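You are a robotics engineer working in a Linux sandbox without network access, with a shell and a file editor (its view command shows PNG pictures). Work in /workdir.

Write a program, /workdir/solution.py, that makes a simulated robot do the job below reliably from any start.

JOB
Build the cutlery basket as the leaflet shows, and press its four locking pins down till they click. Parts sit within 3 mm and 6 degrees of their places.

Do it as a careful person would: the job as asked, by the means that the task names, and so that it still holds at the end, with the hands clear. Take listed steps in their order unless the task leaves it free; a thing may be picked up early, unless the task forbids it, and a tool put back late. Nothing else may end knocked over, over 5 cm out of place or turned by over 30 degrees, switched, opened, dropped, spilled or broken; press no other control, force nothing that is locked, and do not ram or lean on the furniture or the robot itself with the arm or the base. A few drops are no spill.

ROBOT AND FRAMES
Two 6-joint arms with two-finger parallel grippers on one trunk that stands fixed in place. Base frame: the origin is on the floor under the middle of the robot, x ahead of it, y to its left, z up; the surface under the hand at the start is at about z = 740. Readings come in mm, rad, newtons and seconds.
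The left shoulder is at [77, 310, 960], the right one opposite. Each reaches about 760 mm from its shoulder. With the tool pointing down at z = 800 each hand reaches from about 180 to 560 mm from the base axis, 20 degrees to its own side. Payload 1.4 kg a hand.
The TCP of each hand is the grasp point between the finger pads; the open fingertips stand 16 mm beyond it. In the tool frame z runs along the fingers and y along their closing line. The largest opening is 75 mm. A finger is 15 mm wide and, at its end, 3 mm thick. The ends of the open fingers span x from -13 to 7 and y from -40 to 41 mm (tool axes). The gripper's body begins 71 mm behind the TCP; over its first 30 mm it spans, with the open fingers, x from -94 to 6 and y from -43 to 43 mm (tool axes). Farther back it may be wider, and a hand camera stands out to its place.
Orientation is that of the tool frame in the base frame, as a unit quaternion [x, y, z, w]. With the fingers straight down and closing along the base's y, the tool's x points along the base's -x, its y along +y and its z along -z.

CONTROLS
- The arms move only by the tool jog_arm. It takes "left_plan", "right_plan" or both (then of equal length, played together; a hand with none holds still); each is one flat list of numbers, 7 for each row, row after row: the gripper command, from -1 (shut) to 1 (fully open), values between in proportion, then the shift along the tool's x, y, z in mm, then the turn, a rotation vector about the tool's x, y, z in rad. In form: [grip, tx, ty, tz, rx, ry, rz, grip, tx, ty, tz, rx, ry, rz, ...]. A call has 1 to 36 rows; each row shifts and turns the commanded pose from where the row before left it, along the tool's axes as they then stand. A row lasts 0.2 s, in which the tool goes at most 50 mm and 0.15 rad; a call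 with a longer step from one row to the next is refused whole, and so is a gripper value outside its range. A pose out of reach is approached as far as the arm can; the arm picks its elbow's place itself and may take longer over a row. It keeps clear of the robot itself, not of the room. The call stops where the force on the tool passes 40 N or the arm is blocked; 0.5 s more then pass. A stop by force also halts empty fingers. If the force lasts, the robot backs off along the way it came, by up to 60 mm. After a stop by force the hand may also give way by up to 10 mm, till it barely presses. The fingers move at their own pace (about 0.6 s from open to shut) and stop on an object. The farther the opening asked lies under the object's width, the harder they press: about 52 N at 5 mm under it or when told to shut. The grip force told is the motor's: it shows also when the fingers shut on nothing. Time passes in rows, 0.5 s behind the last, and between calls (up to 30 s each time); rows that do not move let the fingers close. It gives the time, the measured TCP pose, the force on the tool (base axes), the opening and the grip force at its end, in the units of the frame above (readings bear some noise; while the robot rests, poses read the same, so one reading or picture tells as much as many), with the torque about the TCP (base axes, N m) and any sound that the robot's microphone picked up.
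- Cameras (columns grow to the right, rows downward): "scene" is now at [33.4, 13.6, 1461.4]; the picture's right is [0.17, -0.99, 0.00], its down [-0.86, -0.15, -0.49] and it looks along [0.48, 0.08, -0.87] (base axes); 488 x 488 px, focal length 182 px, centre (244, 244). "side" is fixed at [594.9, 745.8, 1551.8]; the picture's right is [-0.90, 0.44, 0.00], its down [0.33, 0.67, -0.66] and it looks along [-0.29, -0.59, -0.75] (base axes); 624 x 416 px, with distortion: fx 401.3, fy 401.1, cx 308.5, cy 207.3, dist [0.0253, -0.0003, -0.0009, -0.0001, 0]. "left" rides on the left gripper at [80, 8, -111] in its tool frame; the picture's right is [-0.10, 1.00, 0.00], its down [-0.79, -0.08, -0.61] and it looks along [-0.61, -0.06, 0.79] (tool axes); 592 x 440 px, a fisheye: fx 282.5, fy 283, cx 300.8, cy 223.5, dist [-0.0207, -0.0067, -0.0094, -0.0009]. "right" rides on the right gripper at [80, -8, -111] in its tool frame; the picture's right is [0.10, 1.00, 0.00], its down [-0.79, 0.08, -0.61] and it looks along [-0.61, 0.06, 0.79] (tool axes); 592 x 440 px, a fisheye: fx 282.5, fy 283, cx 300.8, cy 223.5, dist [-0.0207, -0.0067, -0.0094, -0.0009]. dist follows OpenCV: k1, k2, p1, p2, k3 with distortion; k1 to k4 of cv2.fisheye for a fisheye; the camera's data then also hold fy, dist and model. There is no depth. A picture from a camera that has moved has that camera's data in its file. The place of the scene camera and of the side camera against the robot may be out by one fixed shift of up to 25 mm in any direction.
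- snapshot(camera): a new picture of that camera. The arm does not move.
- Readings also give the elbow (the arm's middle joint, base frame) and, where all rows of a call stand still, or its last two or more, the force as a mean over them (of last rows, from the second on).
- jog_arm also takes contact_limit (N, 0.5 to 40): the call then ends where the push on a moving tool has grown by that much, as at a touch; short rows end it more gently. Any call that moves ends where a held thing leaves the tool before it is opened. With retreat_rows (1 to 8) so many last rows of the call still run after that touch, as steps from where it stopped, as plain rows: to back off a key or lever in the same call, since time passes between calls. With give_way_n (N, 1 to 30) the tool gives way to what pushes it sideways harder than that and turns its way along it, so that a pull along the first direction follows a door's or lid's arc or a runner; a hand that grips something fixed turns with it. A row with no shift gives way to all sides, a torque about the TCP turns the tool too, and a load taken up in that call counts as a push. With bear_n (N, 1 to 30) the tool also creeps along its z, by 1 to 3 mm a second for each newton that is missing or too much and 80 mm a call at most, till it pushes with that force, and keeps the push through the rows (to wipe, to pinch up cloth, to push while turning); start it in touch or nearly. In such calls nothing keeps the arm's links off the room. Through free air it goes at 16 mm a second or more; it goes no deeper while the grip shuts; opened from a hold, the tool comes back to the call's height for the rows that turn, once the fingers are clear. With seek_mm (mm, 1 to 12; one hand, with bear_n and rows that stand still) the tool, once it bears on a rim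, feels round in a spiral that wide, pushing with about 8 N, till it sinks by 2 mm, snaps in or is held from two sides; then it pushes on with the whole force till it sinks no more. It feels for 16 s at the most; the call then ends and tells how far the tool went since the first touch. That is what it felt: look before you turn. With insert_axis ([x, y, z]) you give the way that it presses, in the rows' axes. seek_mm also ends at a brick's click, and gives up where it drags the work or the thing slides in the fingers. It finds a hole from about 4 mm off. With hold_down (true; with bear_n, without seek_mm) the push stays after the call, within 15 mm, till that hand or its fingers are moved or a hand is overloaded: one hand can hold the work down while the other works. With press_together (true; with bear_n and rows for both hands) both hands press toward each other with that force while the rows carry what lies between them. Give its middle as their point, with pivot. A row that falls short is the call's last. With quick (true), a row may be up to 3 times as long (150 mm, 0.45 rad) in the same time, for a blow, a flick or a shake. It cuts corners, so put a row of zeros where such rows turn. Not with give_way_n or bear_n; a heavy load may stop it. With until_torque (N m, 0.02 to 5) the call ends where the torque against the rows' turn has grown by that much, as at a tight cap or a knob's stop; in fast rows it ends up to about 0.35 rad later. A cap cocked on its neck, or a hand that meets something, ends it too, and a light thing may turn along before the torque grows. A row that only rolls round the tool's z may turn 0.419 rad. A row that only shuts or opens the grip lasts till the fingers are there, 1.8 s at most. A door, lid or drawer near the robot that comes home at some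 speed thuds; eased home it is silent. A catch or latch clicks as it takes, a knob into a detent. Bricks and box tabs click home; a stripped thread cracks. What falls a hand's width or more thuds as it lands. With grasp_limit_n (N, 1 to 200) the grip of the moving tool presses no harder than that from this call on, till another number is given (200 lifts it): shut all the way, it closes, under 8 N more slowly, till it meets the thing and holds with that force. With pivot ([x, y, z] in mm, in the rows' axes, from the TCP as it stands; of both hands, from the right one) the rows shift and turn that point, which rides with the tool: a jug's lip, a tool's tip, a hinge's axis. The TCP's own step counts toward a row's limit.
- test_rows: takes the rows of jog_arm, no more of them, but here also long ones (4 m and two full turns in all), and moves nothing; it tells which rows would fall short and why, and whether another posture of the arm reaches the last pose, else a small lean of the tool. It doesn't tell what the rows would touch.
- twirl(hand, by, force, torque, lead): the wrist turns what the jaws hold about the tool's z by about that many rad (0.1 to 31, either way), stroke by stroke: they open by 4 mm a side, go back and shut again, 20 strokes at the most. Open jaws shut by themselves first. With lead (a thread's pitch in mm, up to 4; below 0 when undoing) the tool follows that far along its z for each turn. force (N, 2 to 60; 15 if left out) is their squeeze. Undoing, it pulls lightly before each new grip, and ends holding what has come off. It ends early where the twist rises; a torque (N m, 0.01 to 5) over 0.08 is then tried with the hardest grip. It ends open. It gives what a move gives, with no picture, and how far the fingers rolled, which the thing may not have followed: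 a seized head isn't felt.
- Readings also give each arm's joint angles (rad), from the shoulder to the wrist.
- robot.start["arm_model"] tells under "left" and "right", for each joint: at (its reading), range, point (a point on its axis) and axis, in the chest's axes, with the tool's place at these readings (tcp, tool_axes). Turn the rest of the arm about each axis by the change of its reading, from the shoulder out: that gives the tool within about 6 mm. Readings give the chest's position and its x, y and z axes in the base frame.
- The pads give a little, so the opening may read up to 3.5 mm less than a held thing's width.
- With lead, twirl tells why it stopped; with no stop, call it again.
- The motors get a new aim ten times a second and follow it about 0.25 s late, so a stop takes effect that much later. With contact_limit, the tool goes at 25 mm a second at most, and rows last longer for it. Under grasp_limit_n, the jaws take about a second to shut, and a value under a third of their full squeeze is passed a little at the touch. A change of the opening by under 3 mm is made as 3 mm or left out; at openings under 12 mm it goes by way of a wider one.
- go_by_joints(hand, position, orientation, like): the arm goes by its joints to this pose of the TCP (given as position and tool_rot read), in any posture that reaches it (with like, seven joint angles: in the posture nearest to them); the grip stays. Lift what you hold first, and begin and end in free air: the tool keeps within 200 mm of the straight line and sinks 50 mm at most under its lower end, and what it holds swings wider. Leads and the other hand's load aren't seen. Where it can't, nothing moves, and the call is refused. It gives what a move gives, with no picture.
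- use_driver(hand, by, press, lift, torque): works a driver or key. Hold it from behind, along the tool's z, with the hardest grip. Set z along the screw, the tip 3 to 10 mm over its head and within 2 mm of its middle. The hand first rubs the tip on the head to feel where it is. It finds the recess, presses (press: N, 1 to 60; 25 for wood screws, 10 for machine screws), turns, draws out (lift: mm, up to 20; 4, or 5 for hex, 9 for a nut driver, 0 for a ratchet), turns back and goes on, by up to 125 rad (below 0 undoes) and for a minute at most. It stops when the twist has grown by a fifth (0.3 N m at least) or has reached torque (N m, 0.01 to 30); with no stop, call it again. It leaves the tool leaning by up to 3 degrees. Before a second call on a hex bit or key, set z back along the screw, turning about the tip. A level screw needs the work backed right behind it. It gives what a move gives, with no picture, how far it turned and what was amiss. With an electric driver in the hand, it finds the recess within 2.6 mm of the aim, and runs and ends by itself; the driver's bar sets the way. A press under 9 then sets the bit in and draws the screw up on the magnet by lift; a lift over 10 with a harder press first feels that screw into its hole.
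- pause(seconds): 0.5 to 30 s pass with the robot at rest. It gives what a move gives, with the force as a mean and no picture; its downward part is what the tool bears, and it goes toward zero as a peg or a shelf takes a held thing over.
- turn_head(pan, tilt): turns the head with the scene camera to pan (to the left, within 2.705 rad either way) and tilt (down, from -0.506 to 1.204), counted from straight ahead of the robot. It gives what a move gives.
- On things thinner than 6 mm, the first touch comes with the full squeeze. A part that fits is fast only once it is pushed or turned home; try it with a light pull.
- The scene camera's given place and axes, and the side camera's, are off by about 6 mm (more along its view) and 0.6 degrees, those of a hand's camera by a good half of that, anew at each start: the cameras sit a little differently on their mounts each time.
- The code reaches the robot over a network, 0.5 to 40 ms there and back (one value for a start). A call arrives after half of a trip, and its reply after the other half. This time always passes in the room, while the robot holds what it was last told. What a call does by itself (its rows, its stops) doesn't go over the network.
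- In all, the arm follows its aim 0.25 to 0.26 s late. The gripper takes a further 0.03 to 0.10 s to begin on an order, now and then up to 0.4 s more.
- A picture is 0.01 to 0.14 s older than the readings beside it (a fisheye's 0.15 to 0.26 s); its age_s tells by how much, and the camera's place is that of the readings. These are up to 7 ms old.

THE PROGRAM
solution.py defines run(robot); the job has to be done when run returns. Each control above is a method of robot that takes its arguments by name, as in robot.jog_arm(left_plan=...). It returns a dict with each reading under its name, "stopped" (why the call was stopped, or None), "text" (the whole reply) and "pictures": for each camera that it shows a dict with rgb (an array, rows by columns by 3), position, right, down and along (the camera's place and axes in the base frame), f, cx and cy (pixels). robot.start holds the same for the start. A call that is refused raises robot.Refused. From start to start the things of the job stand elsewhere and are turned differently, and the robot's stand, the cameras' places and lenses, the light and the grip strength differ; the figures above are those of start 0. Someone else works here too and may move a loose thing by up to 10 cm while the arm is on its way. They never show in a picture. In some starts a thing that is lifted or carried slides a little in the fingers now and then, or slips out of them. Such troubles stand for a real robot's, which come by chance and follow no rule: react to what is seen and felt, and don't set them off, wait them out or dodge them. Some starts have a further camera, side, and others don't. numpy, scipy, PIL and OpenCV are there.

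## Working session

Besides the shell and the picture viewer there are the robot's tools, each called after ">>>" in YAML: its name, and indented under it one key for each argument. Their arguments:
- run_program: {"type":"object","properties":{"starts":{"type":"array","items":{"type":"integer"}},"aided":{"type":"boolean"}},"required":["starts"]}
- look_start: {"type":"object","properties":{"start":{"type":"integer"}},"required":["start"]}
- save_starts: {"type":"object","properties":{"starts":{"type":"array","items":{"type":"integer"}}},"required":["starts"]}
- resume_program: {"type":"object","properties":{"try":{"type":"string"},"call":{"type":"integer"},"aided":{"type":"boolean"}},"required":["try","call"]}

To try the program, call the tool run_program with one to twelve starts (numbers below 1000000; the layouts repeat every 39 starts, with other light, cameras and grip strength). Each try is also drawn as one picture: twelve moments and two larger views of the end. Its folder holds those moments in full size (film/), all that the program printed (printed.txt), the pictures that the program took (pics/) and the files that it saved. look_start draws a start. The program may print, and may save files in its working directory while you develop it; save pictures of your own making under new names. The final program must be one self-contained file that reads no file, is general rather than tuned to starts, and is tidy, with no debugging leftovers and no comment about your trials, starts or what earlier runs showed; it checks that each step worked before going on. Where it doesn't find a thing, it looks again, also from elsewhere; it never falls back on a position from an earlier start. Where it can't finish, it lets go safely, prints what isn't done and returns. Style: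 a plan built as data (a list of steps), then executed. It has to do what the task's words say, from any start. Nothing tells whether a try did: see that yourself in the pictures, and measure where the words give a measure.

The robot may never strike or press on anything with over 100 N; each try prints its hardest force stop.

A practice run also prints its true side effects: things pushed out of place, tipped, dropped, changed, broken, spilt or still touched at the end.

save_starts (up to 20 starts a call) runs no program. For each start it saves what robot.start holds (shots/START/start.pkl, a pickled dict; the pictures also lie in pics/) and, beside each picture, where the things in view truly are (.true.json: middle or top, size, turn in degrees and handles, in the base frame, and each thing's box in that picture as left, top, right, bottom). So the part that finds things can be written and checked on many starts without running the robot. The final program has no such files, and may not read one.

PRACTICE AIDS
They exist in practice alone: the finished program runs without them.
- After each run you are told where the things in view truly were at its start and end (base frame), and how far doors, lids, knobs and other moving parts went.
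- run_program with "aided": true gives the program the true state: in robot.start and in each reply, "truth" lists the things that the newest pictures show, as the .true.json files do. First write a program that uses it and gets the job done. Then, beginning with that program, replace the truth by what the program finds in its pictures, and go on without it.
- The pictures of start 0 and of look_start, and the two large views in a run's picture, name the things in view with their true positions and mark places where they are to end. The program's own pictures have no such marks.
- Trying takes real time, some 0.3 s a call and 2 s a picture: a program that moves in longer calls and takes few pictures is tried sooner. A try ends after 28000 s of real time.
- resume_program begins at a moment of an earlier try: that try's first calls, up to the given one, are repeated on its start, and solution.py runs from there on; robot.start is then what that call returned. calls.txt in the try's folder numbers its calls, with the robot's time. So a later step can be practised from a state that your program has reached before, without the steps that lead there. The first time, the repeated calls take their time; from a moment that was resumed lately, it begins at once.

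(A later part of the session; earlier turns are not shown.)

>>> run_program:
  starts: [63,64,65,66,67,68,69,70,71,72,74,75]
  aided: true

```text
start 63: the program ran to its end; ended at 1265 s after 714 calls; force stops 0; side effects: none; picture: runs/024_start63/film.png
truly, at the start (base frame, mm): cutlery basket middle [464.0, -16.0, 775.0], turned 95.0 degrees; long divider middle [442.0, 287.0, 782.0], turned -1.0 degrees; long divider middle [441.0, 242.0, 782.0], turned -1.0 degrees; short divider middle [445.0, 421.0, 782.0], turned -1.0 degrees; short divider middle [444.0, 376.0, 782.0], turned -1.0 degrees; short divider middle [443.0, 331.0, 782.0], turned -1.0 degrees; top rail middle [435.0, -340.0, 751.0], turned 0.0 degrees; corner post middle [266.0, -304.0, 786.0], turned 66.0 degrees; corner post middle [396.0, -185.0, 781.0], turned 74.0 degrees; corner post middle [460.0, -313.0, 784.0], turned -90.0 degrees; corner post middle [641.0, -325.0, 751.0], turned 86.0 degrees; locking pin middle [360.0, -369.0, 797.0], turned -90.0 degrees; locking pin middle [410.0, -369.0, 797.0], turned -90.0 degrees; locking pin middle [460.0, -369.0, 797.0], turned -90.0 degrees; locking pin middle [511.0, -367.0, 797.0], turned -90.0 degrees; divider tray middle [443.0, 331.0, 752.0], turned -91.0 degrees
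truly, at the end (base frame, mm): cutlery basket middle [364.0, -13.0, 775.0], turned 90.0 degrees; long divider middle [397.0, -13.0, 783.0], turned -90.0 degrees; long divider middle [331.0, -13.0, 783.0], turned -90.0 degrees; short divider middle [363.0, 54.0, 783.0], turned 0.0 degrees; short divider middle [363.0, -13.0, 783.0], turned 0.0 degrees; short divider middle [363.0, -80.0, 783.0], turned 0.0 degrees; top rail middle [363.0, -13.0, 862.0], turned 90.0 degrees; corner post middle [455.0, -139.0, 832.0], turned 37.0 degrees; corner post middle [272.0, 112.0, 832.0], turned -112.0 degrees; corner post middle [454.0, 113.0, 832.0], turned -57.0 degrees; corner post middle [273.0, -140.0, 832.0], turned -171.0 degrees; locking pin middle [273.0, -140.0, 835.0], turned -30.0 degrees; locking pin middle [455.0, -139.0, 835.0], turned -60.0 degrees; locking pin middle [273.0, 112.0, 835.0], turned 0.0 degrees; locking pin middle [454.0, 113.0, 835.0], turned -29.0 degrees; rail tray middle [435.0, -340.0, 762.0], turned -90.0 degrees
The basket is built and its four pins are locked.
1264.8 266 2362

start 64: the program ran to its end; ended at 1401 s after 850 calls; force stops 0; side effects: none; picture: runs/024_start64/film.png
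truly, at the start (base frame, mm): cutlery basket middle [464.0, -54.0, 775.0], turned 18.0 degrees; long divider middle [468.0, 214.0, 782.0], turned -1.0 degrees; long divider middle [468.0, 169.0, 782.0], turned -1.0 degrees; short divider middle [469.0, 349.0, 782.0], turned -1.0 degrees; short divider middle [469.0, 304.0, 782.0], turned -1.0 degrees; short divider middle [468.0, 259.0, 782.0], turned -1.0 degrees; top rail middle [474.0, -402.0, 751.0], turned 4.0 degrees; corner post middle [397.0, -380.0, 784.0], turned -86.0 degrees; corner post middle [447.0, -377.0, 784.0], turned -86.0 degrees; corner post middle [560.0, -225.0, 751.0], turned 12.0 degrees; corner post middle [442.0, -234.0, 751.0], turned -152.0 degrees; locking pin middle [401.0, -436.0, 797.0], turned -86.0 degrees; locking pin middle [451.0, -432.0, 797.0], turned -86.0 degrees; locking pin middle [501.0, -429.0, 797.0], turned -86.0 degrees; locking pin middle [552.0, -424.0, 797.0], turned -86.0 degrees; divider tray middle [468.0, 259.0, 752.0], turned -91.0 degrees
truly, at the end (base frame, mm): cutlery basket middle [393.0, -53.0, 775.0], turned 90.0 degrees; long divider middle [426.0, -53.0, 783.0], turned -90.0 degrees; long divider middle [360.0, -54.0, 783.0], turned -90.0 degrees; short divider middle [393.0, -120.0, 783.0], turned 0.0 degrees; short divider middle [393.0, 14.0, 783.0], turned 0.0 degrees; short divider middle [393.0, -53.0, 783.0], turned 0.0 degrees; top rail middle [393.0, -54.0, 862.0], turned 90.0 degrees; corner post middle [485.0, -179.0, 832.0], turned -73.0 degrees; corner post middle [302.0, 72.0, 832.0], turned -91.0 degrees; corner post middle [484.0, 73.0, 832.0], turned 170.0 degrees; corner post middle [303.0, -180.0, 832.0], turned 38.0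 degrees; locking pin middle [485.0, -179.0, 835.0], turned -45.0 degrees; locking pin middle [302.0, 72.0, 835.0], turned -15.0 degrees; locking pin middle [303.0, -180.0, 835.0], turned -14.0 degrees; locking pin middle [484.0, 73.0, 835.0], turned -30.0 degrees; rail tray middle [474.0, -402.0, 762.0], turned -86.0 degrees
Setback: the long divider doesn't go right down
Setback: the long divider doesn't go right down
The basket is built and its four pins are locked.
1400.9 289 2438

start 65: the program ran to its end; ended at 503 s after 256 calls; force stops 0; side effects: basket base is still touched; picture: runs/024_start65/film.png
truly, at the start (base frame, mm): cutlery basket middle [536.0, 44.0, 775.0], turned -89.0 degrees; long divider middle [542.0, 314.0, 782.0], turned -7.0 degrees; long divider middle [537.0, 270.0, 782.0], turned -7.0 degrees; short divider middle [557.0, 449.0, 782.0], turned -7.0 degrees; short divider middle [552.0, 404.0, 782.0], turned -7.0 degrees; short divider middle [547.0, 359.0, 782.0], turned -7.0 degrees; top rail middle [535.0, -290.0, 751.0], turned 0.0 degrees; corner post middle [460.0, -263.0, 784.0], turned -90.0 degrees; corner post middle [510.0, -263.0, 784.0], turned -90.0 degrees; corner post middle [575.0, -125.0, 768.0], turned -120.0 degrees; corner post middle [525.0, -146.0, 775.0], turned 166.0 degrees; locking pin middle [461.0, -319.0, 797.0], turned -90.0 degrees; locking pin middle [510.0, -319.0, 797.0], turned -90.0 degrees; locking pin middle [560.0, -319.0, 797.0], turned -90.0 degrees; locking pin middle [611.0, -317.0, 797.0], turned -90.0 degrees; divider tray middle [547.0, 359.0, 752.0], turned -97.0 degrees
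truly, at the end (base frame, mm): cutlery basket middle [283.0, 482.0, 839.0], turned 45.0 degrees; long divider middle [542.0, 314.0, 782.0], turned -7.0 degrees; long divider middle [260.0, 507.0, 841.0], turned 45.0 degrees; short divider middle [557.0, 449.0, 782.0], turned -7.0 degrees; short divider middle [552.0, 404.0, 782.0], turned -7.0 degrees; short divider middle [547.0, 359.0, 782.0], turned -7.0 degrees; top rail middle [535.0, -290.0, 751.0], turned 0.0 degrees; corner post middle [460.0, -263.0, 784.0], turned -90.0 degrees; corner post middle [510.0, -263.0, 784.0], turned -90.0 degrees; corner post middle [610.0, -262.0, 784.0], turned 97.0 degrees; corner post middle [559.0, -262.0, 784.0], turned -162.0 degrees; locking pin middle [461.0, -319.0, 797.0], turned -90.0 degrees; locking pin middle [510.0, -319.0, 797.0], turned -90.0 degrees; locking pin middle [560.0, -319.0, 797.0], turned -90.0 degrees; locking pin middle [611.0, -317.0, 797.0], turned -90.0 degrees; divider tray middle [547.0, 359.0, 752.0], turned -97.0 degrees
Setback: the basket isn't where it was
Setback: the basket is lost
Setback: the basket is lost
Setback: the basket is lost
Setback: the basket is lost
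Setback: the basket is lost
Setback: the basket is lost
Not done: fit long divider 1 of 2; fit long divider 2 of 2; fit short divider 1 of 3; fit short divider 2 of 3; fit short divider 3 of 3; fit post 1 of 4; fit post 2 of 4; fit post 3 of 4; fit post 4 of 4; fit rail 1 of 1; fit pin 1 of 4; fit pin 2 of 4; fit pin 3 of 4; fit pin 4 of 4; press pin 1 of 4 till it clicks; press pin 2 of 4 till it clicks; press pin 3 of 4 till it clicks; press pin 4 of 4 till it clicks; check the basket; take the hands away
503.0 94 982

start 66: the program ran to its end; ended at 1140 s after 692 calls; force stops 0; side effects: none; picture: runs/024_start66/film.png
truly, at the start (base frame, mm): cutlery basket middle [462.0, 34.0, 775.0], turned 7.0 degrees; long divider middle [495.0, 318.0, 782.0], turned -1.0 degrees; long divider middle [495.0, 273.0, 782.0], turned -1.0 degrees; short divider middle [496.0, 453.0, 782.0], turned -1.0 degrees; short divider middle [496.0, 408.0, 782.0], turned -1.0 degrees; short divider middle [495.0, 363.0, 782.0], turned -1.0 degrees; top rail middle [491.0, -293.0, 751.0], turned 10.0 degrees; corner post middle [412.0, -281.0, 784.0], turned -80.0 degrees; corner post middle [426.0, -156.0, 775.0], turned -19.0 degrees; corner post middle [510.0, -262.0, 784.0], turned -80.0 degrees; corner post middle [560.0, -253.0, 784.0], turned -80.0 degrees; locking pin middle [423.0, -335.0, 797.0], turned -80.0 degrees; locking pin middle [472.0, -326.0, 797.0], turned -80.0 degrees; locking pin middle [521.0, -317.0, 797.0], turned -80.0 degrees; locking pin middle [571.0, -306.0, 797.0], turned -80.0 degrees; divider tray middle [495.0, 363.0, 752.0], turned -91.0 degrees
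truly, at the end (base frame, mm): cutlery basket middle [405.0, 2.0, 775.0], turned -90.0 degrees; long divider middle [372.0, 3.0, 783.0], turned -90.0 degrees; long divider middle [438.0, 2.0, 783.0], turned -90.0 degrees; short divider middle [404.0, -64.0, 783.0], turned 0.0 degrees; short divider middle [405.0, 3.0, 783.0], turned 0.0 degrees; short divider middle [406.0, 70.0, 783.0], turned 0.0 degrees; top rail middle [405.0, 2.0, 862.0], turned 90.0 degrees; corner post middle [314.0, 128.0, 832.0], turned -92.0 degrees; corner post middle [496.0, -124.0, 832.0], turned -64.0 degrees; corner post middle [497.0, 128.0, 832.0], turned -22.0 degrees; corner post middle [313.0, -123.0, 832.0], turned -120.0 degrees; locking pin middle [314.0, 129.0, 835.0], turned 0.0 degrees; locking pin middle [495.0, -124.0, 837.0], turned -61.0 degrees; locking pin middle [496.0, 128.0, 835.0], turned -30.0 degrees; locking pin middle [313.0, -123.0, 835.0], turned -30.0 degrees; divider tray middle [495.0, 363.0, 752.0], turned -91.0 degrees
The basket is built and its four pins are locked.
1140.5 274 2176

start 67: the program ran to its end; ended at 1158 s after 669 calls; force stops 0; side effects: none; picture: runs/024_start67/film.png
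truly, at the start (base frame, mm): cutlery basket middle [509.0, -43.0, 775.0], turned -84.0 degrees; long divider middle [480.0, 276.0, 782.0], turned -12.0 degrees; long divider middle [471.0, 232.0, 782.0], turned -12.0 degrees; short divider middle [507.0, 408.0, 782.0], turned -12.0 degrees; short divider middle [498.0, 364.0, 782.0], turned -12.0 degrees; short divider middle [489.0, 320.0, 782.0], turned -12.0 degrees; top rail middle [492.0, -360.0, 751.0], turned -4.0 degrees; corner post middle [420.0, -328.0, 784.0], turned -94.0 degrees; corner post middle [328.0, -174.0, 751.0], turned -175.0 degrees; corner post middle [657.0, -427.0, 786.0], turned 52.0 degrees; corner post middle [569.0, -339.0, 784.0], turned -94.0 degrees; locking pin middle [416.0, -384.0, 797.0], turned -94.0 degrees; locking pin middle [466.0, -387.0, 797.0], turned -94.0 degrees; locking pin middle [515.0, -391.0, 797.0], turned -94.0 degrees; locking pin middle [567.0, -393.0, 797.0], turned -94.0 degrees; divider tray middle [489.0, 320.0, 752.0], turned -102.0 degrees
truly, at the end (base frame, mm): cutlery basket middle [394.0, 0.0, 775.0], turned -90.0 degrees; long divider middle [360.0, 0.0, 783.0], turned -90.0 degrees; long divider middle [426.0, 0.0, 783.0], turned -90.0 degrees; short divider middle [393.0, -67.0, 783.0], turned 0.0 degrees; short divider middle [393.0, 0.0, 783.0], turned 0.0 degrees; short divider middle [394.0, 67.0, 783.0], turned 0.0 degrees; top rail middle [393.0, 0.0, 862.0], turned 90.0 degrees; corner post middle [302.0, 126.0, 832.0], turned -98.0 degrees; corner post middle [485.0, 126.0, 832.0], turned 158.0 degrees; corner post middle [485.0, -126.0, 832.0], turned -8.0 degrees; corner post middle [302.0, -126.0, 832.0], turned -123.0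 degrees; locking pin middle [484.0, -126.0, 835.0], turned -60.0 degrees; locking pin middle [303.0, 126.0, 835.0], turned 1.0 degrees; locking pin middle [485.0, 126.0, 835.0], turned -30.0 degrees; locking pin middle [302.0, -126.0, 835.0], turned -45.0 degrees; rail tray middle [493.0, -361.0, 762.0], turned -94.0 degrees
The basket is built and its four pins are locked.
1158.0 251 2169

start 68: the program ran to its end; ended at 1943 s after 1153 calls; force stops 0; side effects: none; picture: runs/024_start68/film.png
truly, at the start (base frame, mm): cutlery basket middle [391.0, 108.0, 775.0], turned 173.0 degrees; long divider middle [358.0, 344.0, 782.0], turned -1.0 degrees; long divider middle [357.0, 299.0, 782.0], turned -1.0 degrees; short divider middle [360.0, 479.0, 782.0], turned -1.0 degrees; short divider middle [360.0, 434.0, 782.0], turned -1.0 degrees; short divider middle [359.0, 389.0, 782.0], turned -1.0 degrees; top rail middle [321.0, -292.0, 751.0], turned 0.0 degrees; corner post middle [246.0, -265.0, 784.0], turned -90.0 degrees; corner post middle [422.0, -119.0, 751.0], turned 158.0 degrees; corner post middle [457.0, -159.0, 786.0], turned -66.0 degrees; corner post middle [528.0, -275.0, 751.0], turned -93.0 degrees; locking pin middle [247.0, -320.0, 797.0], turned -90.0 degrees; locking pin middle [297.0, -321.0, 797.0], turned -90.0 degrees; locking pin middle [346.0, -321.0, 797.0], turned -90.0 degrees; locking pin middle [398.0, -319.0, 797.0], turned -90.0 degrees; rail tray middle [321.0, -292.0, 762.0], turned -90.0 degrees
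truly, at the end (base frame, mm): cutlery basket middle [363.0, 34.0, 775.0], turned 180.0 degrees; long divider middle [362.0, 67.0, 783.0], turned 0.0 degrees; long divider middle [362.0, 1.0, 783.0], turned 0.0 degrees; short divider middle [429.0, 34.0, 783.0], turned -90.0 degrees; short divider middle [295.0, 34.0, 783.0], turned -90.0 degrees; short divider middle [362.0, 35.0, 783.0], turned -90.0 degrees; top rail middle [363.0, 34.0, 862.0], turned 0.0 degrees; corner post middle [237.0, 126.0, 832.0], turned -138.0 degrees; corner post middle [488.0, -58.0, 832.0], turned 112.0 degrees; corner post middle [489.0, 125.0, 832.0], turned 7.0 degrees; corner post middle [236.0, -57.0, 832.0], turned -82.0 degrees; locking pin middle [236.0, -57.0, 835.0], turned -59.0 degrees; locking pin middle [237.0, 126.0, 835.0], turned 29.0 degrees; locking pin middle [488.0, -58.0, 835.0], turned -106.0 degrees; locking pin middle [489.0, 124.0, 835.0], turned -61.0 degrees; divider tray middle [359.0, 389.0, 752.0], turned -91.0 degrees
Setback: the left arm was stopped in row 14 (left hand): the held thing left the tool; the commanded pose is now the measured one
Setback: the fingers don't get round the long divider
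Setback: the fingers don't get round the long divider
Setback: the left arm was stopped in row 7 (left hand): the held thing left the tool; the commanded pose is now the measured one
Setback: no hand can take a post to its seat
Setback: the pin won't go in
Setback: the pin won't go in
The basket is built and its four pins are locked.
1943.0 483 3429

start 69: the program ran to its end; ended at 1296 s after 742 calls; force stops 0; side effects: none; picture: runs/024_start69/film.png
truly, at the start (base frame, mm): cutlery basket middle [530.0, 90.0, 775.0], turned -84.0 degrees; long divider middle [492.0, 379.0, 782.0], turned 5.0 degrees; long divider middle [495.0, 334.0, 782.0], turned 5.0 degrees; short divider middle [480.0, 514.0, 782.0], turned 5.0 degrees; short divider middle [484.0, 469.0, 782.0], turned 5.0 degrees; short divider middle [488.0, 424.0, 782.0], turned 5.0 degrees; top rail middle [497.0, -236.0, 751.0], turned 2.0 degrees; corner post middle [421.0, -212.0, 784.0], turned -88.0 degrees; corner post middle [426.0, -68.0, 751.0], turned -178.0 degrees; corner post middle [576.0, -73.0, 776.0], turned -99.0 degrees; corner post middle [571.0, -207.0, 784.0], turned -88.0 degrees; locking pin middle [424.0, -267.0, 797.0], turned -88.0 degrees; locking pin middle [474.0, -266.0, 797.0], turned -88.0 degrees; locking pin middle [523.0, -264.0, 797.0], turned -88.0 degrees; locking pin middle [575.0, -261.0, 797.0], turned -88.0 degrees; divider tray middle [488.0, 424.0, 752.0], turned -85.0 degrees
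truly, at the end (base frame, mm): cutlery basket middle [407.0, 59.0, 775.0], turned -90.0 degrees; long divider middle [374.0, 59.0, 783.0], turned -90.0 degrees; long divider middle [440.0, 59.0, 783.0], turned -90.0 degrees; short divider middle [406.0, -8.0, 783.0], turned 0.0 degrees; short divider middle [407.0, 59.0, 783.0], turned 0.0 degrees; short divider middle [407.0, 126.0, 783.0], turned 0.0 degrees; top rail middle [407.0, 59.0, 862.0], turned 90.0 degrees; corner post middle [497.0, 185.0, 832.0], turned -76.0 degrees; corner post middle [315.0, 185.0, 832.0], turned -67.0 degrees; corner post middle [498.0, -67.0, 832.0], turned 78.0 degrees; corner post middle [316.0, -68.0, 832.0], turned -108.0 degrees; locking pin middle [316.0, -68.0, 835.0], turned -45.0 degrees; locking pin middle [498.0, -67.0, 835.0], turned -75.0 degrees; locking pin middle [497.0, 185.0, 835.0], turned -45.0 degrees; locking pin middle [315.0, 184.0, 835.0], turned -15.0 degrees; divider tray middle [488.0, 424.0, 752.0], turned -85.0 degrees
Setback: the left arm was stopped in row 7 (left hand): the held thing left the tool; the commanded pose is now the measured one
The basket is built and its four pins are locked.
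1295.9 281 2381

start 70: the program ran to its end; ended at 1172 s after 695 calls; force stops 0; side effects: none; picture: runs/024_start70/film.png
truly, at the start (base frame, mm): cutlery basket middle [357.0, -19.0, 775.0], turned 91.0 degrees; long divider middle [392.0, 267.0, 782.0], turned -7.0 degrees; long divider middle [387.0, 222.0, 782.0], turned -7.0 degrees; short divider middle [408.0, 401.0, 782.0], turned -7.0 degrees; short divider middle [403.0, 356.0, 782.0], turned -7.0 degrees; short divider middle [397.0, 312.0, 782.0], turned -7.0 degrees; top rail middle [388.0, -344.0, 751.0], turned 1.0 degrees; corner post middle [313.0, -319.0, 784.0], turned -89.0 degrees; corner post middle [363.0, -318.0, 784.0], turned -89.0 degrees; corner post middle [367.0, -266.0, 765.0], turned -129.0 degrees; corner post middle [584.0, -359.0, 751.0], turned 37.0 degrees; locking pin middle [314.0, -374.0, 797.0], turned -89.0 degrees; locking pin middle [364.0, -373.0, 797.0], turned -89.0 degrees; locking pin middle [414.0, -373.0, 797.0], turned -89.0 degrees; locking pin middle [465.0, -370.0, 797.0], turned -89.0 degrees; rail tray middle [388.0, -344.0, 762.0], turned -89.0 degrees
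truly, at the end (base frame, mm): cutlery basket middle [349.0, -55.0, 775.0], turned 98.0 degrees; long divider middle [316.0, -60.0, 783.0], turned -82.0 degrees; long divider middle [382.0, -51.0, 783.0], turned -83.0 degrees; short divider middle [340.0, 11.0, 783.0], turned 8.0 degrees; short divider middle [357.0, -122.0, 783.0], turned 8.0 degrees; short divider middle [349.0, -55.0, 783.0], turned 8.0 degrees; top rail middle [348.0, -56.0, 862.0], turned 98.0 degrees; corner post middle [242.0, 57.0, 832.0], turned -82.0 degrees; corner post middle [275.0, -193.0, 832.0], turned -81.0 degrees; corner post middle [422.0, 81.0, 832.0], turned 132.0 degrees; corner post middle [456.0, -168.0, 832.0], turned 135.0 degrees; locking pin middle [242.0, 58.0, 835.0], turned 8.0 degrees; locking pin middle [275.0, -192.0, 835.0], turned -38.0 degrees; locking pin middle [456.0, -168.0, 835.0], turned -53.0 degrees; locking pin middle [422.0, 82.0, 835.0], turned -23.0 degrees; rail tray middle [388.0, -344.0, 762.0], turned -89.0 degrees
The basket is built and its four pins are locked.
1171.6 274 2256

start 71: the program ran to its end; ended at 1649 s after 1008 calls; force stops 0; side effects: none; picture: runs/024_start71/film.png
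truly, at the start (base frame, mm): cutlery basket middle [388.0, 33.0, 775.0], turned 92.0 degrees; long divider middle [446.0, 313.0, 782.0], turned 6.0 degrees; long divider middle [450.0, 268.0, 782.0], turned 6.0 degrees; short divider middle [433.0, 447.0, 782.0], turned 6.0 degrees; short divider middle [437.0, 402.0, 782.0], turned 6.0 degrees; short divider middle [442.0, 357.0, 782.0], turned 6.0 degrees; top rail middle [426.0, -294.0, 751.0], turned 5.0 degrees; corner post middle [349.0, -274.0, 784.0], turned -85.0 degrees; corner post middle [327.0, -153.0, 775.0], turned -134.0 degrees; corner post middle [626.0, -217.0, 758.0], turned 55.0 degrees; corner post middle [629.0, -265.0, 758.0], turned 58.0 degrees; locking pin middle [355.0, -329.0, 797.0], turned -85.0 degrees; locking pin middle [404.0, -325.0, 797.0], turned -85.0 degrees; locking pin middle [453.0, -321.0, 797.0], turned -85.0 degrees; locking pin middle [505.0, -315.0, 797.0], turned -85.0 degrees; rail tray middle [426.0, -294.0, 762.0], turned -85.0 degrees
truly, at the end (base frame, mm): cutlery basket middle [387.0, 33.0, 775.0], turned 92.0 degrees; long divider middle [420.0, 34.0, 783.0], turned -88.0 degrees; long divider middle [354.0, 32.0, 783.0], turned -88.0 degrees; short divider middle [385.0, 100.0, 783.0], turned 2.0 degrees; short divider middle [387.0, 33.0, 783.0], turned 2.0 degrees; short divider middle [389.0, -34.0, 783.0], turned 2.0 degrees; top rail middle [387.0, 33.0, 862.0], turned 92.0 degrees; corner post middle [293.0, 156.0, 832.0], turned -90.0 degrees; corner post middle [300.0, -97.0, 832.0], turned -65.0 degrees; corner post middle [475.0, 161.0, 832.0], turned -66.0 degrees; corner post middle [482.0, -91.0, 832.0], turned -96.0 degrees; locking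 pin middle [300.0, -96.0, 835.0], turned -28.0 degrees; locking pin middle [293.0, 156.0, 835.0], turned 2.0 degrees; locking pin middle [482.0, -91.0, 836.0], turned -58.0 degrees; locking pin middle [475.0, 161.0, 835.0], turned -15.0 degrees; divider tray middle [442.0, 357.0, 752.0], turned -84.0 degrees
Setback: the post won't go in
Setback: the right arm fell short of its aim
The basket is built and its four pins are locked.
1649.0 424 3099

start 72: the program ran to its end; ended at 344 s after 170 calls; force stops 0; side effects: basket base on the floor; picture: runs/024_start72/film.png
truly, at the start (base frame, mm): cutlery basket middle [395.0, -1.0, 775.0], turned -87.0 degrees; long divider middle [382.0, 308.0, 782.0], turned -7.0 degrees; long divider middle [377.0, 263.0, 782.0], turned -7.0 degrees; short divider middle [398.0, 442.0, 782.0], turned -7.0 degrees; short divider middle [393.0, 397.0, 782.0], turned -7.0 degrees; short divider middle [387.0, 352.0, 782.0], turned -7.0 degrees; top rail middle [383.0, -327.0, 751.0], turned -10.0 degrees; corner post middle [313.0, -287.0, 784.0], turned -100.0 degrees; corner post middle [362.0, -296.0, 784.0], turned -100.0 degrees; corner post middle [412.0, -304.0, 784.0], turned -100.0 degrees; corner post middle [572.0, -310.0, 775.0], turned 77.0 degrees; locking pin middle [306.0, -339.0, 797.0], turned -100.0 degrees; locking pin middle [353.0, -348.0, 797.0], turned -100.0 degrees; locking pin middle [402.0, -359.0, 797.0], turned -100.0 degrees; locking pin middle [453.0, -366.0, 797.0], turned -100.0 degrees; divider tray middle [387.0, 352.0, 752.0], turned -97.0 degrees
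truly, at the end (base frame, mm): cutlery basket middle [-96.0, 1116.0, 35.0], turned -36.0 degrees; long divider middle [383.0, 314.0, 782.0], turned -6.0 degrees; long divider middle [241.0, 509.0, 753.0], turned 83.0 degrees; short divider middle [397.0, 445.0, 782.0], turned -6.0 degrees; short divider middle [392.0, 401.0, 782.0], turned -6.0 degrees; short divider middle [388.0, 359.0, 782.0], turned -6.0 degrees; top rail middle [383.0, -327.0, 751.0], turned -10.0 degrees; corner post middle [313.0, -287.0, 784.0], turned -100.0 degrees; corner post middle [363.0, -296.0, 784.0], turned -100.0 degrees; corner post middle [412.0, -304.0, 784.0], turned -100.0 degrees; corner post middle [461.0, -312.0, 784.0], turned 127.0 degrees; locking pin middle [306.0, -339.0, 797.0], turned -100.0 degrees; locking pin middle [353.0, -347.0, 797.0], turned -100.0 degrees; locking pin middle [402.0, -359.0, 797.0], turned -100.0 degrees; locking pin middle [453.0, -366.0, 797.0], turned -100.0 degrees; divider tray middle [388.0, 357.0, 752.0], turned -96.0 degrees
Setback: the basket isn't where it was
Setback: the basket is lost
Setback: the basket is lost
Setback: the basket is lost
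Setback: the basket is lost
Setback: the basket is lost
Setback: the basket is lost
Not done: fit long divider 1 of 2; fit long divider 2 of 2; fit short divider 1 of 3; fit short divider 2 of 3; fit short divider 3 of 3; fit post 1 of 4; fit post 2 of 4; fit post 3 of 4; fit post 4 of 4; fit rail 1 of 1; fit pin 1 of 4; fit pin 2 of 4; fit pin 3 of 4; fit pin 4 of 4; press pin 1 of 4 till it clicks; press pin 2 of 4 till it clicks; press pin 3 of 4 till it clicks; press pin 4 of 4 till it clicks; check the basket; take the hands away
343.9 50 640

start 74: the program ran to its end; ended at 1088 s after 618 calls; force stops 0; side effects: none; picture: runs/024_start74/film.png
truly, at the start (base frame, mm): cutlery basket middle [572.0, -105.0, 775.0], turned 87.0 degrees; long divider middle [490.0, 169.0, 782.0], turned 1.0 degrees; long divider middle [491.0, 124.0, 782.0], turned 1.0 degrees; short divider middle [488.0, 304.0, 782.0], turned 1.0 degrees; short divider middle [489.0, 259.0, 782.0], turned 1.0 degrees; short divider middle [489.0, 214.0, 782.0], turned 1.0 degrees; top rail middle [470.0, -429.0, 751.0], turned -2.0 degrees; corner post middle [396.0, -399.0, 784.0], turned -92.0 degrees; corner post middle [446.0, -401.0, 784.0], turned -92.0 degrees; corner post middle [496.0, -404.0, 784.0], turned -92.0 degrees; corner post middle [655.0, -415.0, 775.0], turned -80.0 degrees; locking pin middle [394.0, -453.0, 797.0], turned -92.0 degrees; locking pin middle [443.0, -454.0, 797.0], turned -92.0 degrees; locking pin middle [494.0, -457.0, 797.0], turned -92.0 degrees; locking pin middle [545.0, -460.0, 797.0], turned -92.0 degrees; divider tray middle [489.0, 214.0, 752.0], turned -89.0 degrees
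truly, at the end (base frame, mm): cutlery basket middle [397.0, -74.0, 775.0], turned 90.0 degrees; long divider middle [430.0, -74.0, 783.0], turned -90.0 degrees; long divider middle [364.0, -74.0, 783.0], turned -90.0 degrees; short divider middle [397.0, -74.0, 783.0], turned 0.0 degrees; short divider middle [397.0, -141.0, 783.0], turned 0.0 degrees; short divider middle [396.0, -7.0, 783.0], turned 0.0 degrees; top rail middle [397.0, -74.0, 862.0], turned 90.0 degrees; corner post middle [489.0, -200.0, 832.0], turned -147.0 degrees; corner post middle [306.0, 52.0, 832.0], turned -93.0 degrees; corner post middle [307.0, -200.0, 832.0], turned -105.0 degrees; corner post middle [488.0, 53.0, 832.0], turned -95.0 degrees; locking pin middle [307.0, -200.0, 835.0], turned -30.0 degrees; locking pin middle [489.0, -200.0, 835.0], turned -61.0 degrees; locking pin middle [306.0, 52.0, 835.0], turned 0.0 degrees; locking pin middle [488.0, 52.0, 835.0], turned -30.0 degrees; rail tray middle [470.0, -429.0, 762.0], turned -92.0 degrees
The basket is built and its four pins are locked.
1088.0 229 1953

start 75: the program ran to its end; ended at 1247 s after 693 calls; force stops 0; side effects: none; picture: runs/024_start75/film.png
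truly, at the start (base frame, mm): cutlery basket middle [361.0, -1.0, 775.0], turned -16.0 degrees; long divider middle [393.0, 250.0, 782.0], turned -1.0 degrees; long divider middle [392.0, 205.0, 782.0], turned -1.0 degrees; short divider middle [395.0, 385.0, 782.0], turned -1.0 degrees; short divider middle [394.0, 340.0, 782.0], turned -1.0 degrees; short divider middle [393.0, 295.0, 782.0], turned -1.0 degrees; top rail middle [367.0, -335.0, 751.0], turned 2.0 degrees; corner post middle [291.0, -310.0, 784.0], turned -88.0 degrees; corner post middle [314.0, -166.0, 751.0], turned -178.0 degrees; corner post middle [406.0, -170.0, 751.0], turned 48.0 degrees; corner post middle [384.0, -255.0, 765.0], turned -50.0 degrees; locking pin middle [293.0, -366.0, 797.0], turned -88.0 degrees; locking pin middle [343.0, -364.0, 797.0], turned -88.0 degrees; locking pin middle [393.0, -363.0, 797.0], turned -88.0 degrees; locking pin middle [444.0, -359.0, 797.0], turned -88.0 degrees; rail tray middle [367.0, -335.0, 762.0], turned -88.0 degrees
truly, at the end (base frame, mm): cutlery basket middle [361.0, -1.0, 775.0], turned -16.0 degrees; long divider middle [370.0, 31.0, 783.0], turned -16.0 degrees; long divider middle [351.0, -32.0, 783.0], turned -16.0 degrees; short divider middle [296.0, 19.0, 783.0], turned -106.0 degrees; short divider middle [360.0, 0.0, 783.0], turned -106.0 degrees; short divider middle [425.0, -19.0, 783.0], turned -106.0 degrees; top rail middle [361.0, -1.0, 862.0], turned -16.0 degrees; corner post middle [214.0, -53.0, 832.0], turned -136.0 degrees; corner post middle [507.0, 51.0, 832.0], turned -8.0 degrees; corner post middle [456.0, -124.0, 832.0], turned -6.0 degrees; corner post middle [265.0, 122.0, 832.0], turned 143.0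 degrees; locking pin middle [214.0, -53.0, 835.0], turned -61.0 degrees; locking pin middle [265.0, 122.0, 835.0], turned -16.0 degrees; locking pin middle [456.0, -124.0, 835.0], turned -76.0 degrees; locking pin middle [507.0, 51.0, 835.0], turned -32.0 degrees; rail tray middle [367.0, -335.0, 762.0], turned -88.0 degrees
The basket is built and its four pins are locked.
1246.8 253 2250
```

```bash
cd /workdir; ls runs | tail -15; wc -l src/*; cut -c1-230 runs/024_start65/log.txt | head -120
```

```text
023_start55
023_start56
023_start57
024_start63
024_start64
024_start65
024_start66
024_start67
024_start68
024_start69
024_start70
024_start71
024_start72
024_start74
024_start75
   199 src/a_base.py
   278 src/b_models.py
   205 src/c_view.py
   321 src/d_world.py
   380 src/e_find.py
   150 src/f_arm.py
   113 src/g_plan.py
   210 src/h_grips.py
   374 src/i_work.py
   376 src/j_job.py
  2606 total
[9|5]   v1 r  
[12|7]   v2 r  
[15|9]   v3 r  
[18|11]   v4 r  
[30|15]   v5 l  
[33|17]   v6 l  
[36|19]   v7 l  
[36|19]   discover basket True [537.2  45.2 740. ]
[36|19]   discover rail True [ 535.5 -287.5  744. ]
[36|19]   discover long divider True [543.1 317.2 744. ]
[36|19]   discover leaflet True [755.3 -68.8 750.8]
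[54|22]   v8 r pi:38/0.95(3.1) 
[56|24]   v9 r pi:39/0.96(3.8) le:22/0.92(3.3) 
[56|24]   rack 0.68 [0.7 2.  1.5]
[56|24]   rack 0.59 [1.1 2.2 1.8]
[56|24]   rack 0.19 [-1.  -2.3  1.5]
[56|24]   rack 0.22 [-1.8 -3.3  1.3]
[60|26]   v10 r pi:39/0.90(1.6) 
[63|28]   v11 r  
[66|30]   v12 r  
[69|32]   v13 r pi:38/0.95(2.3) le:25/0.94(2.0) 
[72|34]   v14 r pi:35/0.96(2.5) 
[72|34]   loose [(0.77, [578.0, -124.0, 766.0]), (0.75, [527.0, -146.0, 777.0]), (0.49, [404.0, -167.0, 754.0]), (0.47, [556.0, -123.0, 764.0]), (0.4, [356.0, -378.0, 775.0])]
[89|36]   v15 r  
[92|38]   v16 r  
[92|38]   loose [(0.74, [527.0, -146.0, 778.0]), (0.49, [400.0, -171.0, 752.0]), (0.43, [556.0, -126.0, 762.0]), (0.34, [383.0, -365.0, 758.0]), (0.25, [604.0, -109.0, 753.0])]
[92|38] POSTS [([461.0, -263.0, 784.0], 0), ([512.0, -263.0, 784.0], 0), ([578.0, -124.0, 766.0], 46), ([527.0, -146.0, 778.0], 0)]
[92|38] TAKE post right cost 2.8 at [ 527.  -146.2  777.6] tool z [0.25, 0.07, -0.97] phi -15 grip [-3.4  0.  11.2] 42 q [0.3 1.  1.2 0.8 1.6 0. ]
[115|40]   v17 r ba:319/0.53(1.2) lo:25/0.95(1.9) lo:38/0.20! sh:24/0.13! sh:21/0.09! le:27/0.96(2.1) po:77/0.82 t-e [ 0.6  0.7 -2.9] tilt 0
[118|41]   run 0 [ 2.3 -0.2  3.4] 
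[118|42]   v18 r ba:221/0.53(2.1) lo:25/0.16! po:78/0.80 t-e [ 0.4  0.4 -2.3] tilt 0
[120|43]   run 0 [-1.3 -0.5 -3. ] 
[120|44]   v19 r ba:230/0.56 lo:25/0.15! po:78/0.78 t-e [ 0.5  0.4 -2.2] tilt 0
[123|45]   run 0 [-0.7  0.6 -0.2] 
[123|46]   v20 r ba:215/0.54 lo:26/0.27! po:78/0.83 t-e [ 0.5  0.4 -2.1] tilt 0
[128|47]   run 22 [ 2.1 -0.3 -0.4] 
[129|48]   grip 0 20.8
[131|49] FIT post seat [ 561.8 -263.5  784. ] rail tray
[134|51]   v21 r ba:224/0.49(1.6) le:44/0.73(4.1) po:60/0.84(1.5) po*:45/0.72 rel [-0.9 -1.2 47.2] sd [0.4 0.4 0.6] in [-2.1 -0.1 13.1] t-e [ 0.9  0.9 -2.2] tilt 1
[137|52]   run 0 [1.9 0.1 3.4] 
[137|53]   v22 r ba:207/0.51 le:24/0.84(1.6) po*:41/0.75 rel [-1.9 -1.6 22.9] sd [0.3 0.3 0.5] in [-2.2 -0.1 13.1] t-e [ 1.4  0.5 -1.9] tilt 1
[140|54]   run 0 [ 1.2  0.6 -0.8] 
[140|55]   v23 r ba:205/0.51 po*:43/0.73 rel [-0.9 -0.7 22.3] sd [0.2 0.3 0.4] in [-2.3 -0.  13.2] t-e [ 0.7  0.3 -2.3] tilt 1
[142|56]   run 0 [-1.6 -0.7 -1.3] 
[142|57]   v24 r ba:204/0.48 po*:43/0.69 rel [ 1.3  0.7 20.3] sd [0.2 0.2 0.4] in [-2.3 -0.  13.2] t-e [ 0.8  1.  -2.3] tilt 1
[145|58]   run 0 [-0.5 -0.4 -0.3] 
[145|59]   v25 r ba:204/0.47 po*:43/0.71 rel [ 0.6  0.5 20.4] sd [0.2 0.2 0.3] in [-2.3 -0.  13.2] t-e [ 0.4  0.1 -1.4] tilt 1
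[149|60]   run 8 [ 3.4 -1.9 -9.4] 
[150|61]   push 3 [ 558.5 -260.9  762.6] F [-0.9 -0.3  9.7]
[150|62]   v26 r ba:191/0.51 po*:33/0.77 rel [-2.9  2.9 15.5] sd [0.4 0.4 0.4] in [-2.6 -0.  13.1] t-e [ 0.9  0.9 -1.4] tilt 1
[154|64]   run 0 [-0.8 -0.  -1.4] 
[154|65]   v27 r ba:217/0.47 po*:44/0.75 rel [ 0.6 -0.2 27. ] sd [0.3 0.3 0.6] in [-2.7 -0.  13.5] t-e [ 0.5  0.5 -1.9] tilt 1
[157|66]   run 0 [2.  0.8 1.7] 
[157|67]   v28 r ba:196/0.55 po*:31/0.73 rel [-2.  -1.2 17.4] sd [0.3 0.3 0.5] in [-2.5 -0.  13.1] t-e [ 0.9  0.9 -2.4] tilt 1
[160|68]   run 0 [-1.2 -0.3 -2.3] 
[160|69]   v29 r ba:207/0.52 po*:44/0.74 rel [ 1.4  0.7 23. ] sd [0.2 0.2 0.4] in [-2.5  0.  13.1] t-e [ 0.7  0.8 -2. ] tilt 1
[163|70]   run 0 [ 0.7 -0.5  0.8] 
[163|71]   v30 r ba:199/0.49 po*:39/0.75 rel [-0.8  0.5 18.5] sd [0.2 0.2 0.4] in [-2.4  0.  13. ] t-e [ 0.7  0.2 -2.4] tilt 1
[166|72]   run 0 [-2.5  0.5 -0.9] 
[166|73]   v31 r ba:202/0.54 po*:44/0.70 rel [ 2.2 -0.5 19.7] sd [0.2 0.2 0.3] in [-2.5  0.  13.1] t-e [ 0.9  1.1 -1.7] tilt 1
[172|75]   v32 l ba:219/0.62(3.2) le:57/0.82(1.7) po*:33/0.75(1.2) rel [ 1.7  0.2 18. ] sd [0.3 0.3 0.3] in [-2.8  0.  13.5] t-e [ 0.1  0.2 -2. ] tilt 1
[176|76]   run 8 [ 1.9 -0.9  0.9] 
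[177|77]   push 3 [ 559.8 -261.8  749.8] F [-1.1 -0.2  3.8]
[177|78]   v33 r ba:152/0.71 po*:23/0.73 rel [-2.   0.5  2.2] sd [0.5 0.5 0.4] in [-2.8  0.  13.5] t-e [ 0.9 -0.1 -1.1] tilt 1
[177|79]   v34 l ba:220/0.62 po*:19/0.93 rel [-1.7  0.9  2.1] sd [0.3 0.3 0.3] in [-3.1  0.  13.7] t-e [ 0.7 -0.3 -1. ] tilt 1
[179|80]   push 3 [ 560.5 -261.9  749.9] F [-3.  -0.4  4.7]
[181|82]   push 6 [ 560.2 -264.5  749.6] F [-3.4 -0.3  6.8]
[183|83]   push 0 [ 561.2 -264.5  750.2] F [-0.9  0.4  2.2]
[184|84]   grip 42 41.9
[186|86]   v35 l ba:220/0.62 po:35/0.85(1.4) rel [-0.   0.   0.7] sd [0.5 0.5 0.6]  t-e [-1.   0.7 -0.7] tilt 0
[186|87]   v36 r ba:210/0.62(2.9) po:70/0.82(1.8) rel [-0.9  0.8  1.7] sd [0.3 0.3 0.4]  t-e [-0.1  0.1 -1.7] tilt 0
[186|87] TAKE post right cost 14.6 at [ 578.1 -124.   768.1] tool z [0.04, 0.23, -0.97] phi 60 grip [ 8.9  0.  18.6] 42 q [0.2 1.2 0.7 1.1 1.3 1.8]
[210|90]   v37 r ba:177/0.83(2.9) po:65/0.89(1.3) t-e [-0.8  1.1 -0.2] tilt 48
[213|91]   run 0 [-0.7  1.6 -0.1] 
[213|92]   v38 r ba:169/0.80(3.5) po:61/0.90 t-e [-0.6  1.1 -0.5] tilt 48
[218|93]   run 22 [-1.3  1.2 -0.8] 
[219|94]   grip 0 20.5
[221|95] FIT post seat [ 425.2 -227.5  765.3] rail tray
[226|97]   v39 r ba:88/0.46 po*:34/0.76 rel [25.7  0.7 17.1] sd [0.9 0.4 0.9] in [-10.6  -0.1  16.6] t-e [ 1.4 -1.6 -2. ] tilt 63
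[229|98]   run 0 [1.2 0.7 1.6] 
[229|99]   v40 r ba:61/0.40! po*:35/0.73 rel [9.9 2.8 6.3] sd [0.7 0.3 0.6] in [-10.9  -0.2  16.9] t-e [ 1.2 -0.9 -1.2] tilt 65
[231|100]   run 0 [0.3 0.9 1.4] 
[231|101]   v41 r ba:52/0.50(1.2) po*:35/0.77 rel [ 4.9 -0.3  2.9] sd [0.6 0.2 0.5] in [-11.   -0.2  17. ] t-e [ 1.2 -1.1 -1.3] tilt 65
[234|102]   run 0 [-0.1  1.6  0.3] 
[234|103]   v42 r ba:59/0.50(1.1) po*:35/0.79 rel [ 5.5 -1.4  2.8] sd [0.5 0.2 0.5] in [-11.1  -0.2  17. ] t-e [ 1.  -1.  -1.6] tilt 65
[236|104]   run 0 [-0.  -0.8  0.6] 
[236|105]   v43 r ba:57/0.44 po*:35/0.78 rel [5.5 1.6 3.1] sd [0.5 0.2 0.4] in [-11.1  -0.2  17. ] t-e [ 1.1 -0.9 -1.1] tilt 64
[239|106]   run 1.0 [ 1.9 -0.  -0.3] 
[240|107]   push 3 [ 414.8 -225.8  775.7] F [-1.2  0.   4.9]
[240|108]   v44 r ba:45/0.55 po*:35/0.82 rel [-0.4 -0.2  1.9] sd [0.5 0.2 0.5] in [-11.1  -0.2  17. ] t-e [ 1.6 -1.2 -1.2] tilt 65
[242|109]   push 0 [ 414.9 -226.3  776.1] F [-0.5  0.   3.4]
[243|110]   grip 42 42.5
[245|112]   v45 r ba:100/0.40 po:78/0.85(2.0) rel [ 4.8 -2.7 -3.9] sd [0.7 0.3 0.8]  t-e [ 2.4 -1.7 -3.4] tilt 70
[249|114]   v46 r ba:72/0.45(3.6) po:73/0.80 rel [ 4.  -3.3 -5.5] sd [0.4 0.4 0.5]  t-e [ 1.1 -0.1 -2.4] tilt 70
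[249|114] TAKE post right cost 8.5 at [ 431.6 -232.4  764.3] tool z [0.62, 0.04, -0.78] phi 30 grip [ 3.4  0.  27.9] 32 q [ 0.2  0.4  2.5 -0.3  1.6  0.1]
[254|116]   v47 r ba:282/0.39(1.4) po:72/0.83 t-e [ 2.5 -0.8 -1.8] tilt 70
[257|117]   run 0 [2.8 0.1 1.3] 
[257|118]   v48 r ba:123/0.43(2.4) po:45/0.76 t-e [ 2.8 -1.  -1.7] tilt 70
[259|119]   run 0 [ 1.6  1.1 -0.1] 
[259|120]   v49 r ba:80/0.60(1.2) sh:26/0.30! po:45/0.75 t-e [ 2.9 -1.  -1.6] tilt 70
[262|121]   run 0 [-0.9 -0.2  1.2] 
[262|122]   v50 r ba:57/0.77 sh:26/0.09! po:47/0.67 t-e [ 3.  -1.  -1.7] tilt 70
[266|123]   run 22 [ 2.  -0.3  0.2] 
[267|124]   grip 0 20.5
[269|125] FIT post seat [ 613.  -262.5  783.8] rail tray
[277|127]   v51 r ra:272/0.91(1.7) le:68/0.93(2.0) po*:35/0.64(2.3) rel [ 2.6 -2.3 50.9] sd [0.6 0.8 1.1] in [-15.    0.   28.8] t-e [-1.6 -0.1 -1.8] tilt 1
[279|128]   run 0 [-1.4 -3.2 -3.9] 
[279|129]   v52 r po*:34/0.66 rel [ 1.5  3.4 29.5] sd [0.4 0.6 0.9] in [-15.1   0.1  29.3] t-e [-0.5 -0.1 -1.4] tilt 1
[282|130]   run 0 [ 0.2 -0.   0.3] 
[282|131]   v53 r po*:35/0.67 rel [-0.2  0.2 22.3] sd [0.4 0.5 0.7] in [-15.2   0.1  29.4] t-e [-0.9 -0.3 -0.3] tilt 1
[285|132]   run 8 [-0.7 -0.2 -0.7] 
[287|133]   push 3 [ 612.1 -262.4  749.2] F [0.8 1.1 4. ]
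[287|134]   v54 r po*:34/0.63 rel [0.3 0.8 1.6] sd [0.4 0.6 0.8] in [-15.2   0.   29.3] t-e [-1.3 -0.  -0.5] tilt 1
[288|135]   push 3 [ 612.6 -262.6  750. ] F [-0.5  0.2  4. ]
[290|137]   push 6 [ 611.9 -264.1  748.6] F [-1.1  0.7 10.3]
[292|138]   push 0 [ 613.9 -265.4  750.2] F [-2.1 -1.   3. ]
[293|139]   grip 32 32.5
[295|141]   v55 r ra:276/0.89(2.8) le:61/0.99(2.5) po:49/0.67(2.3) rel [0.4 0.2 4. ] sd [0.4 0.5 1.4]  t-e [-0.3  0.4 -3.9] tilt 0
[295|141] TAKE basket left cost 2.0 at [537.6  45.2 740.4] tool z [-0.0, 0.0, -1.0] phi 0 grip [ -37.  -100.7   58. ] 36 q [ 0.6  0.8  1.4  0.9  1.5 -1. ]
[315|144]   v56 l ba:203/0.66(1.9) 
```

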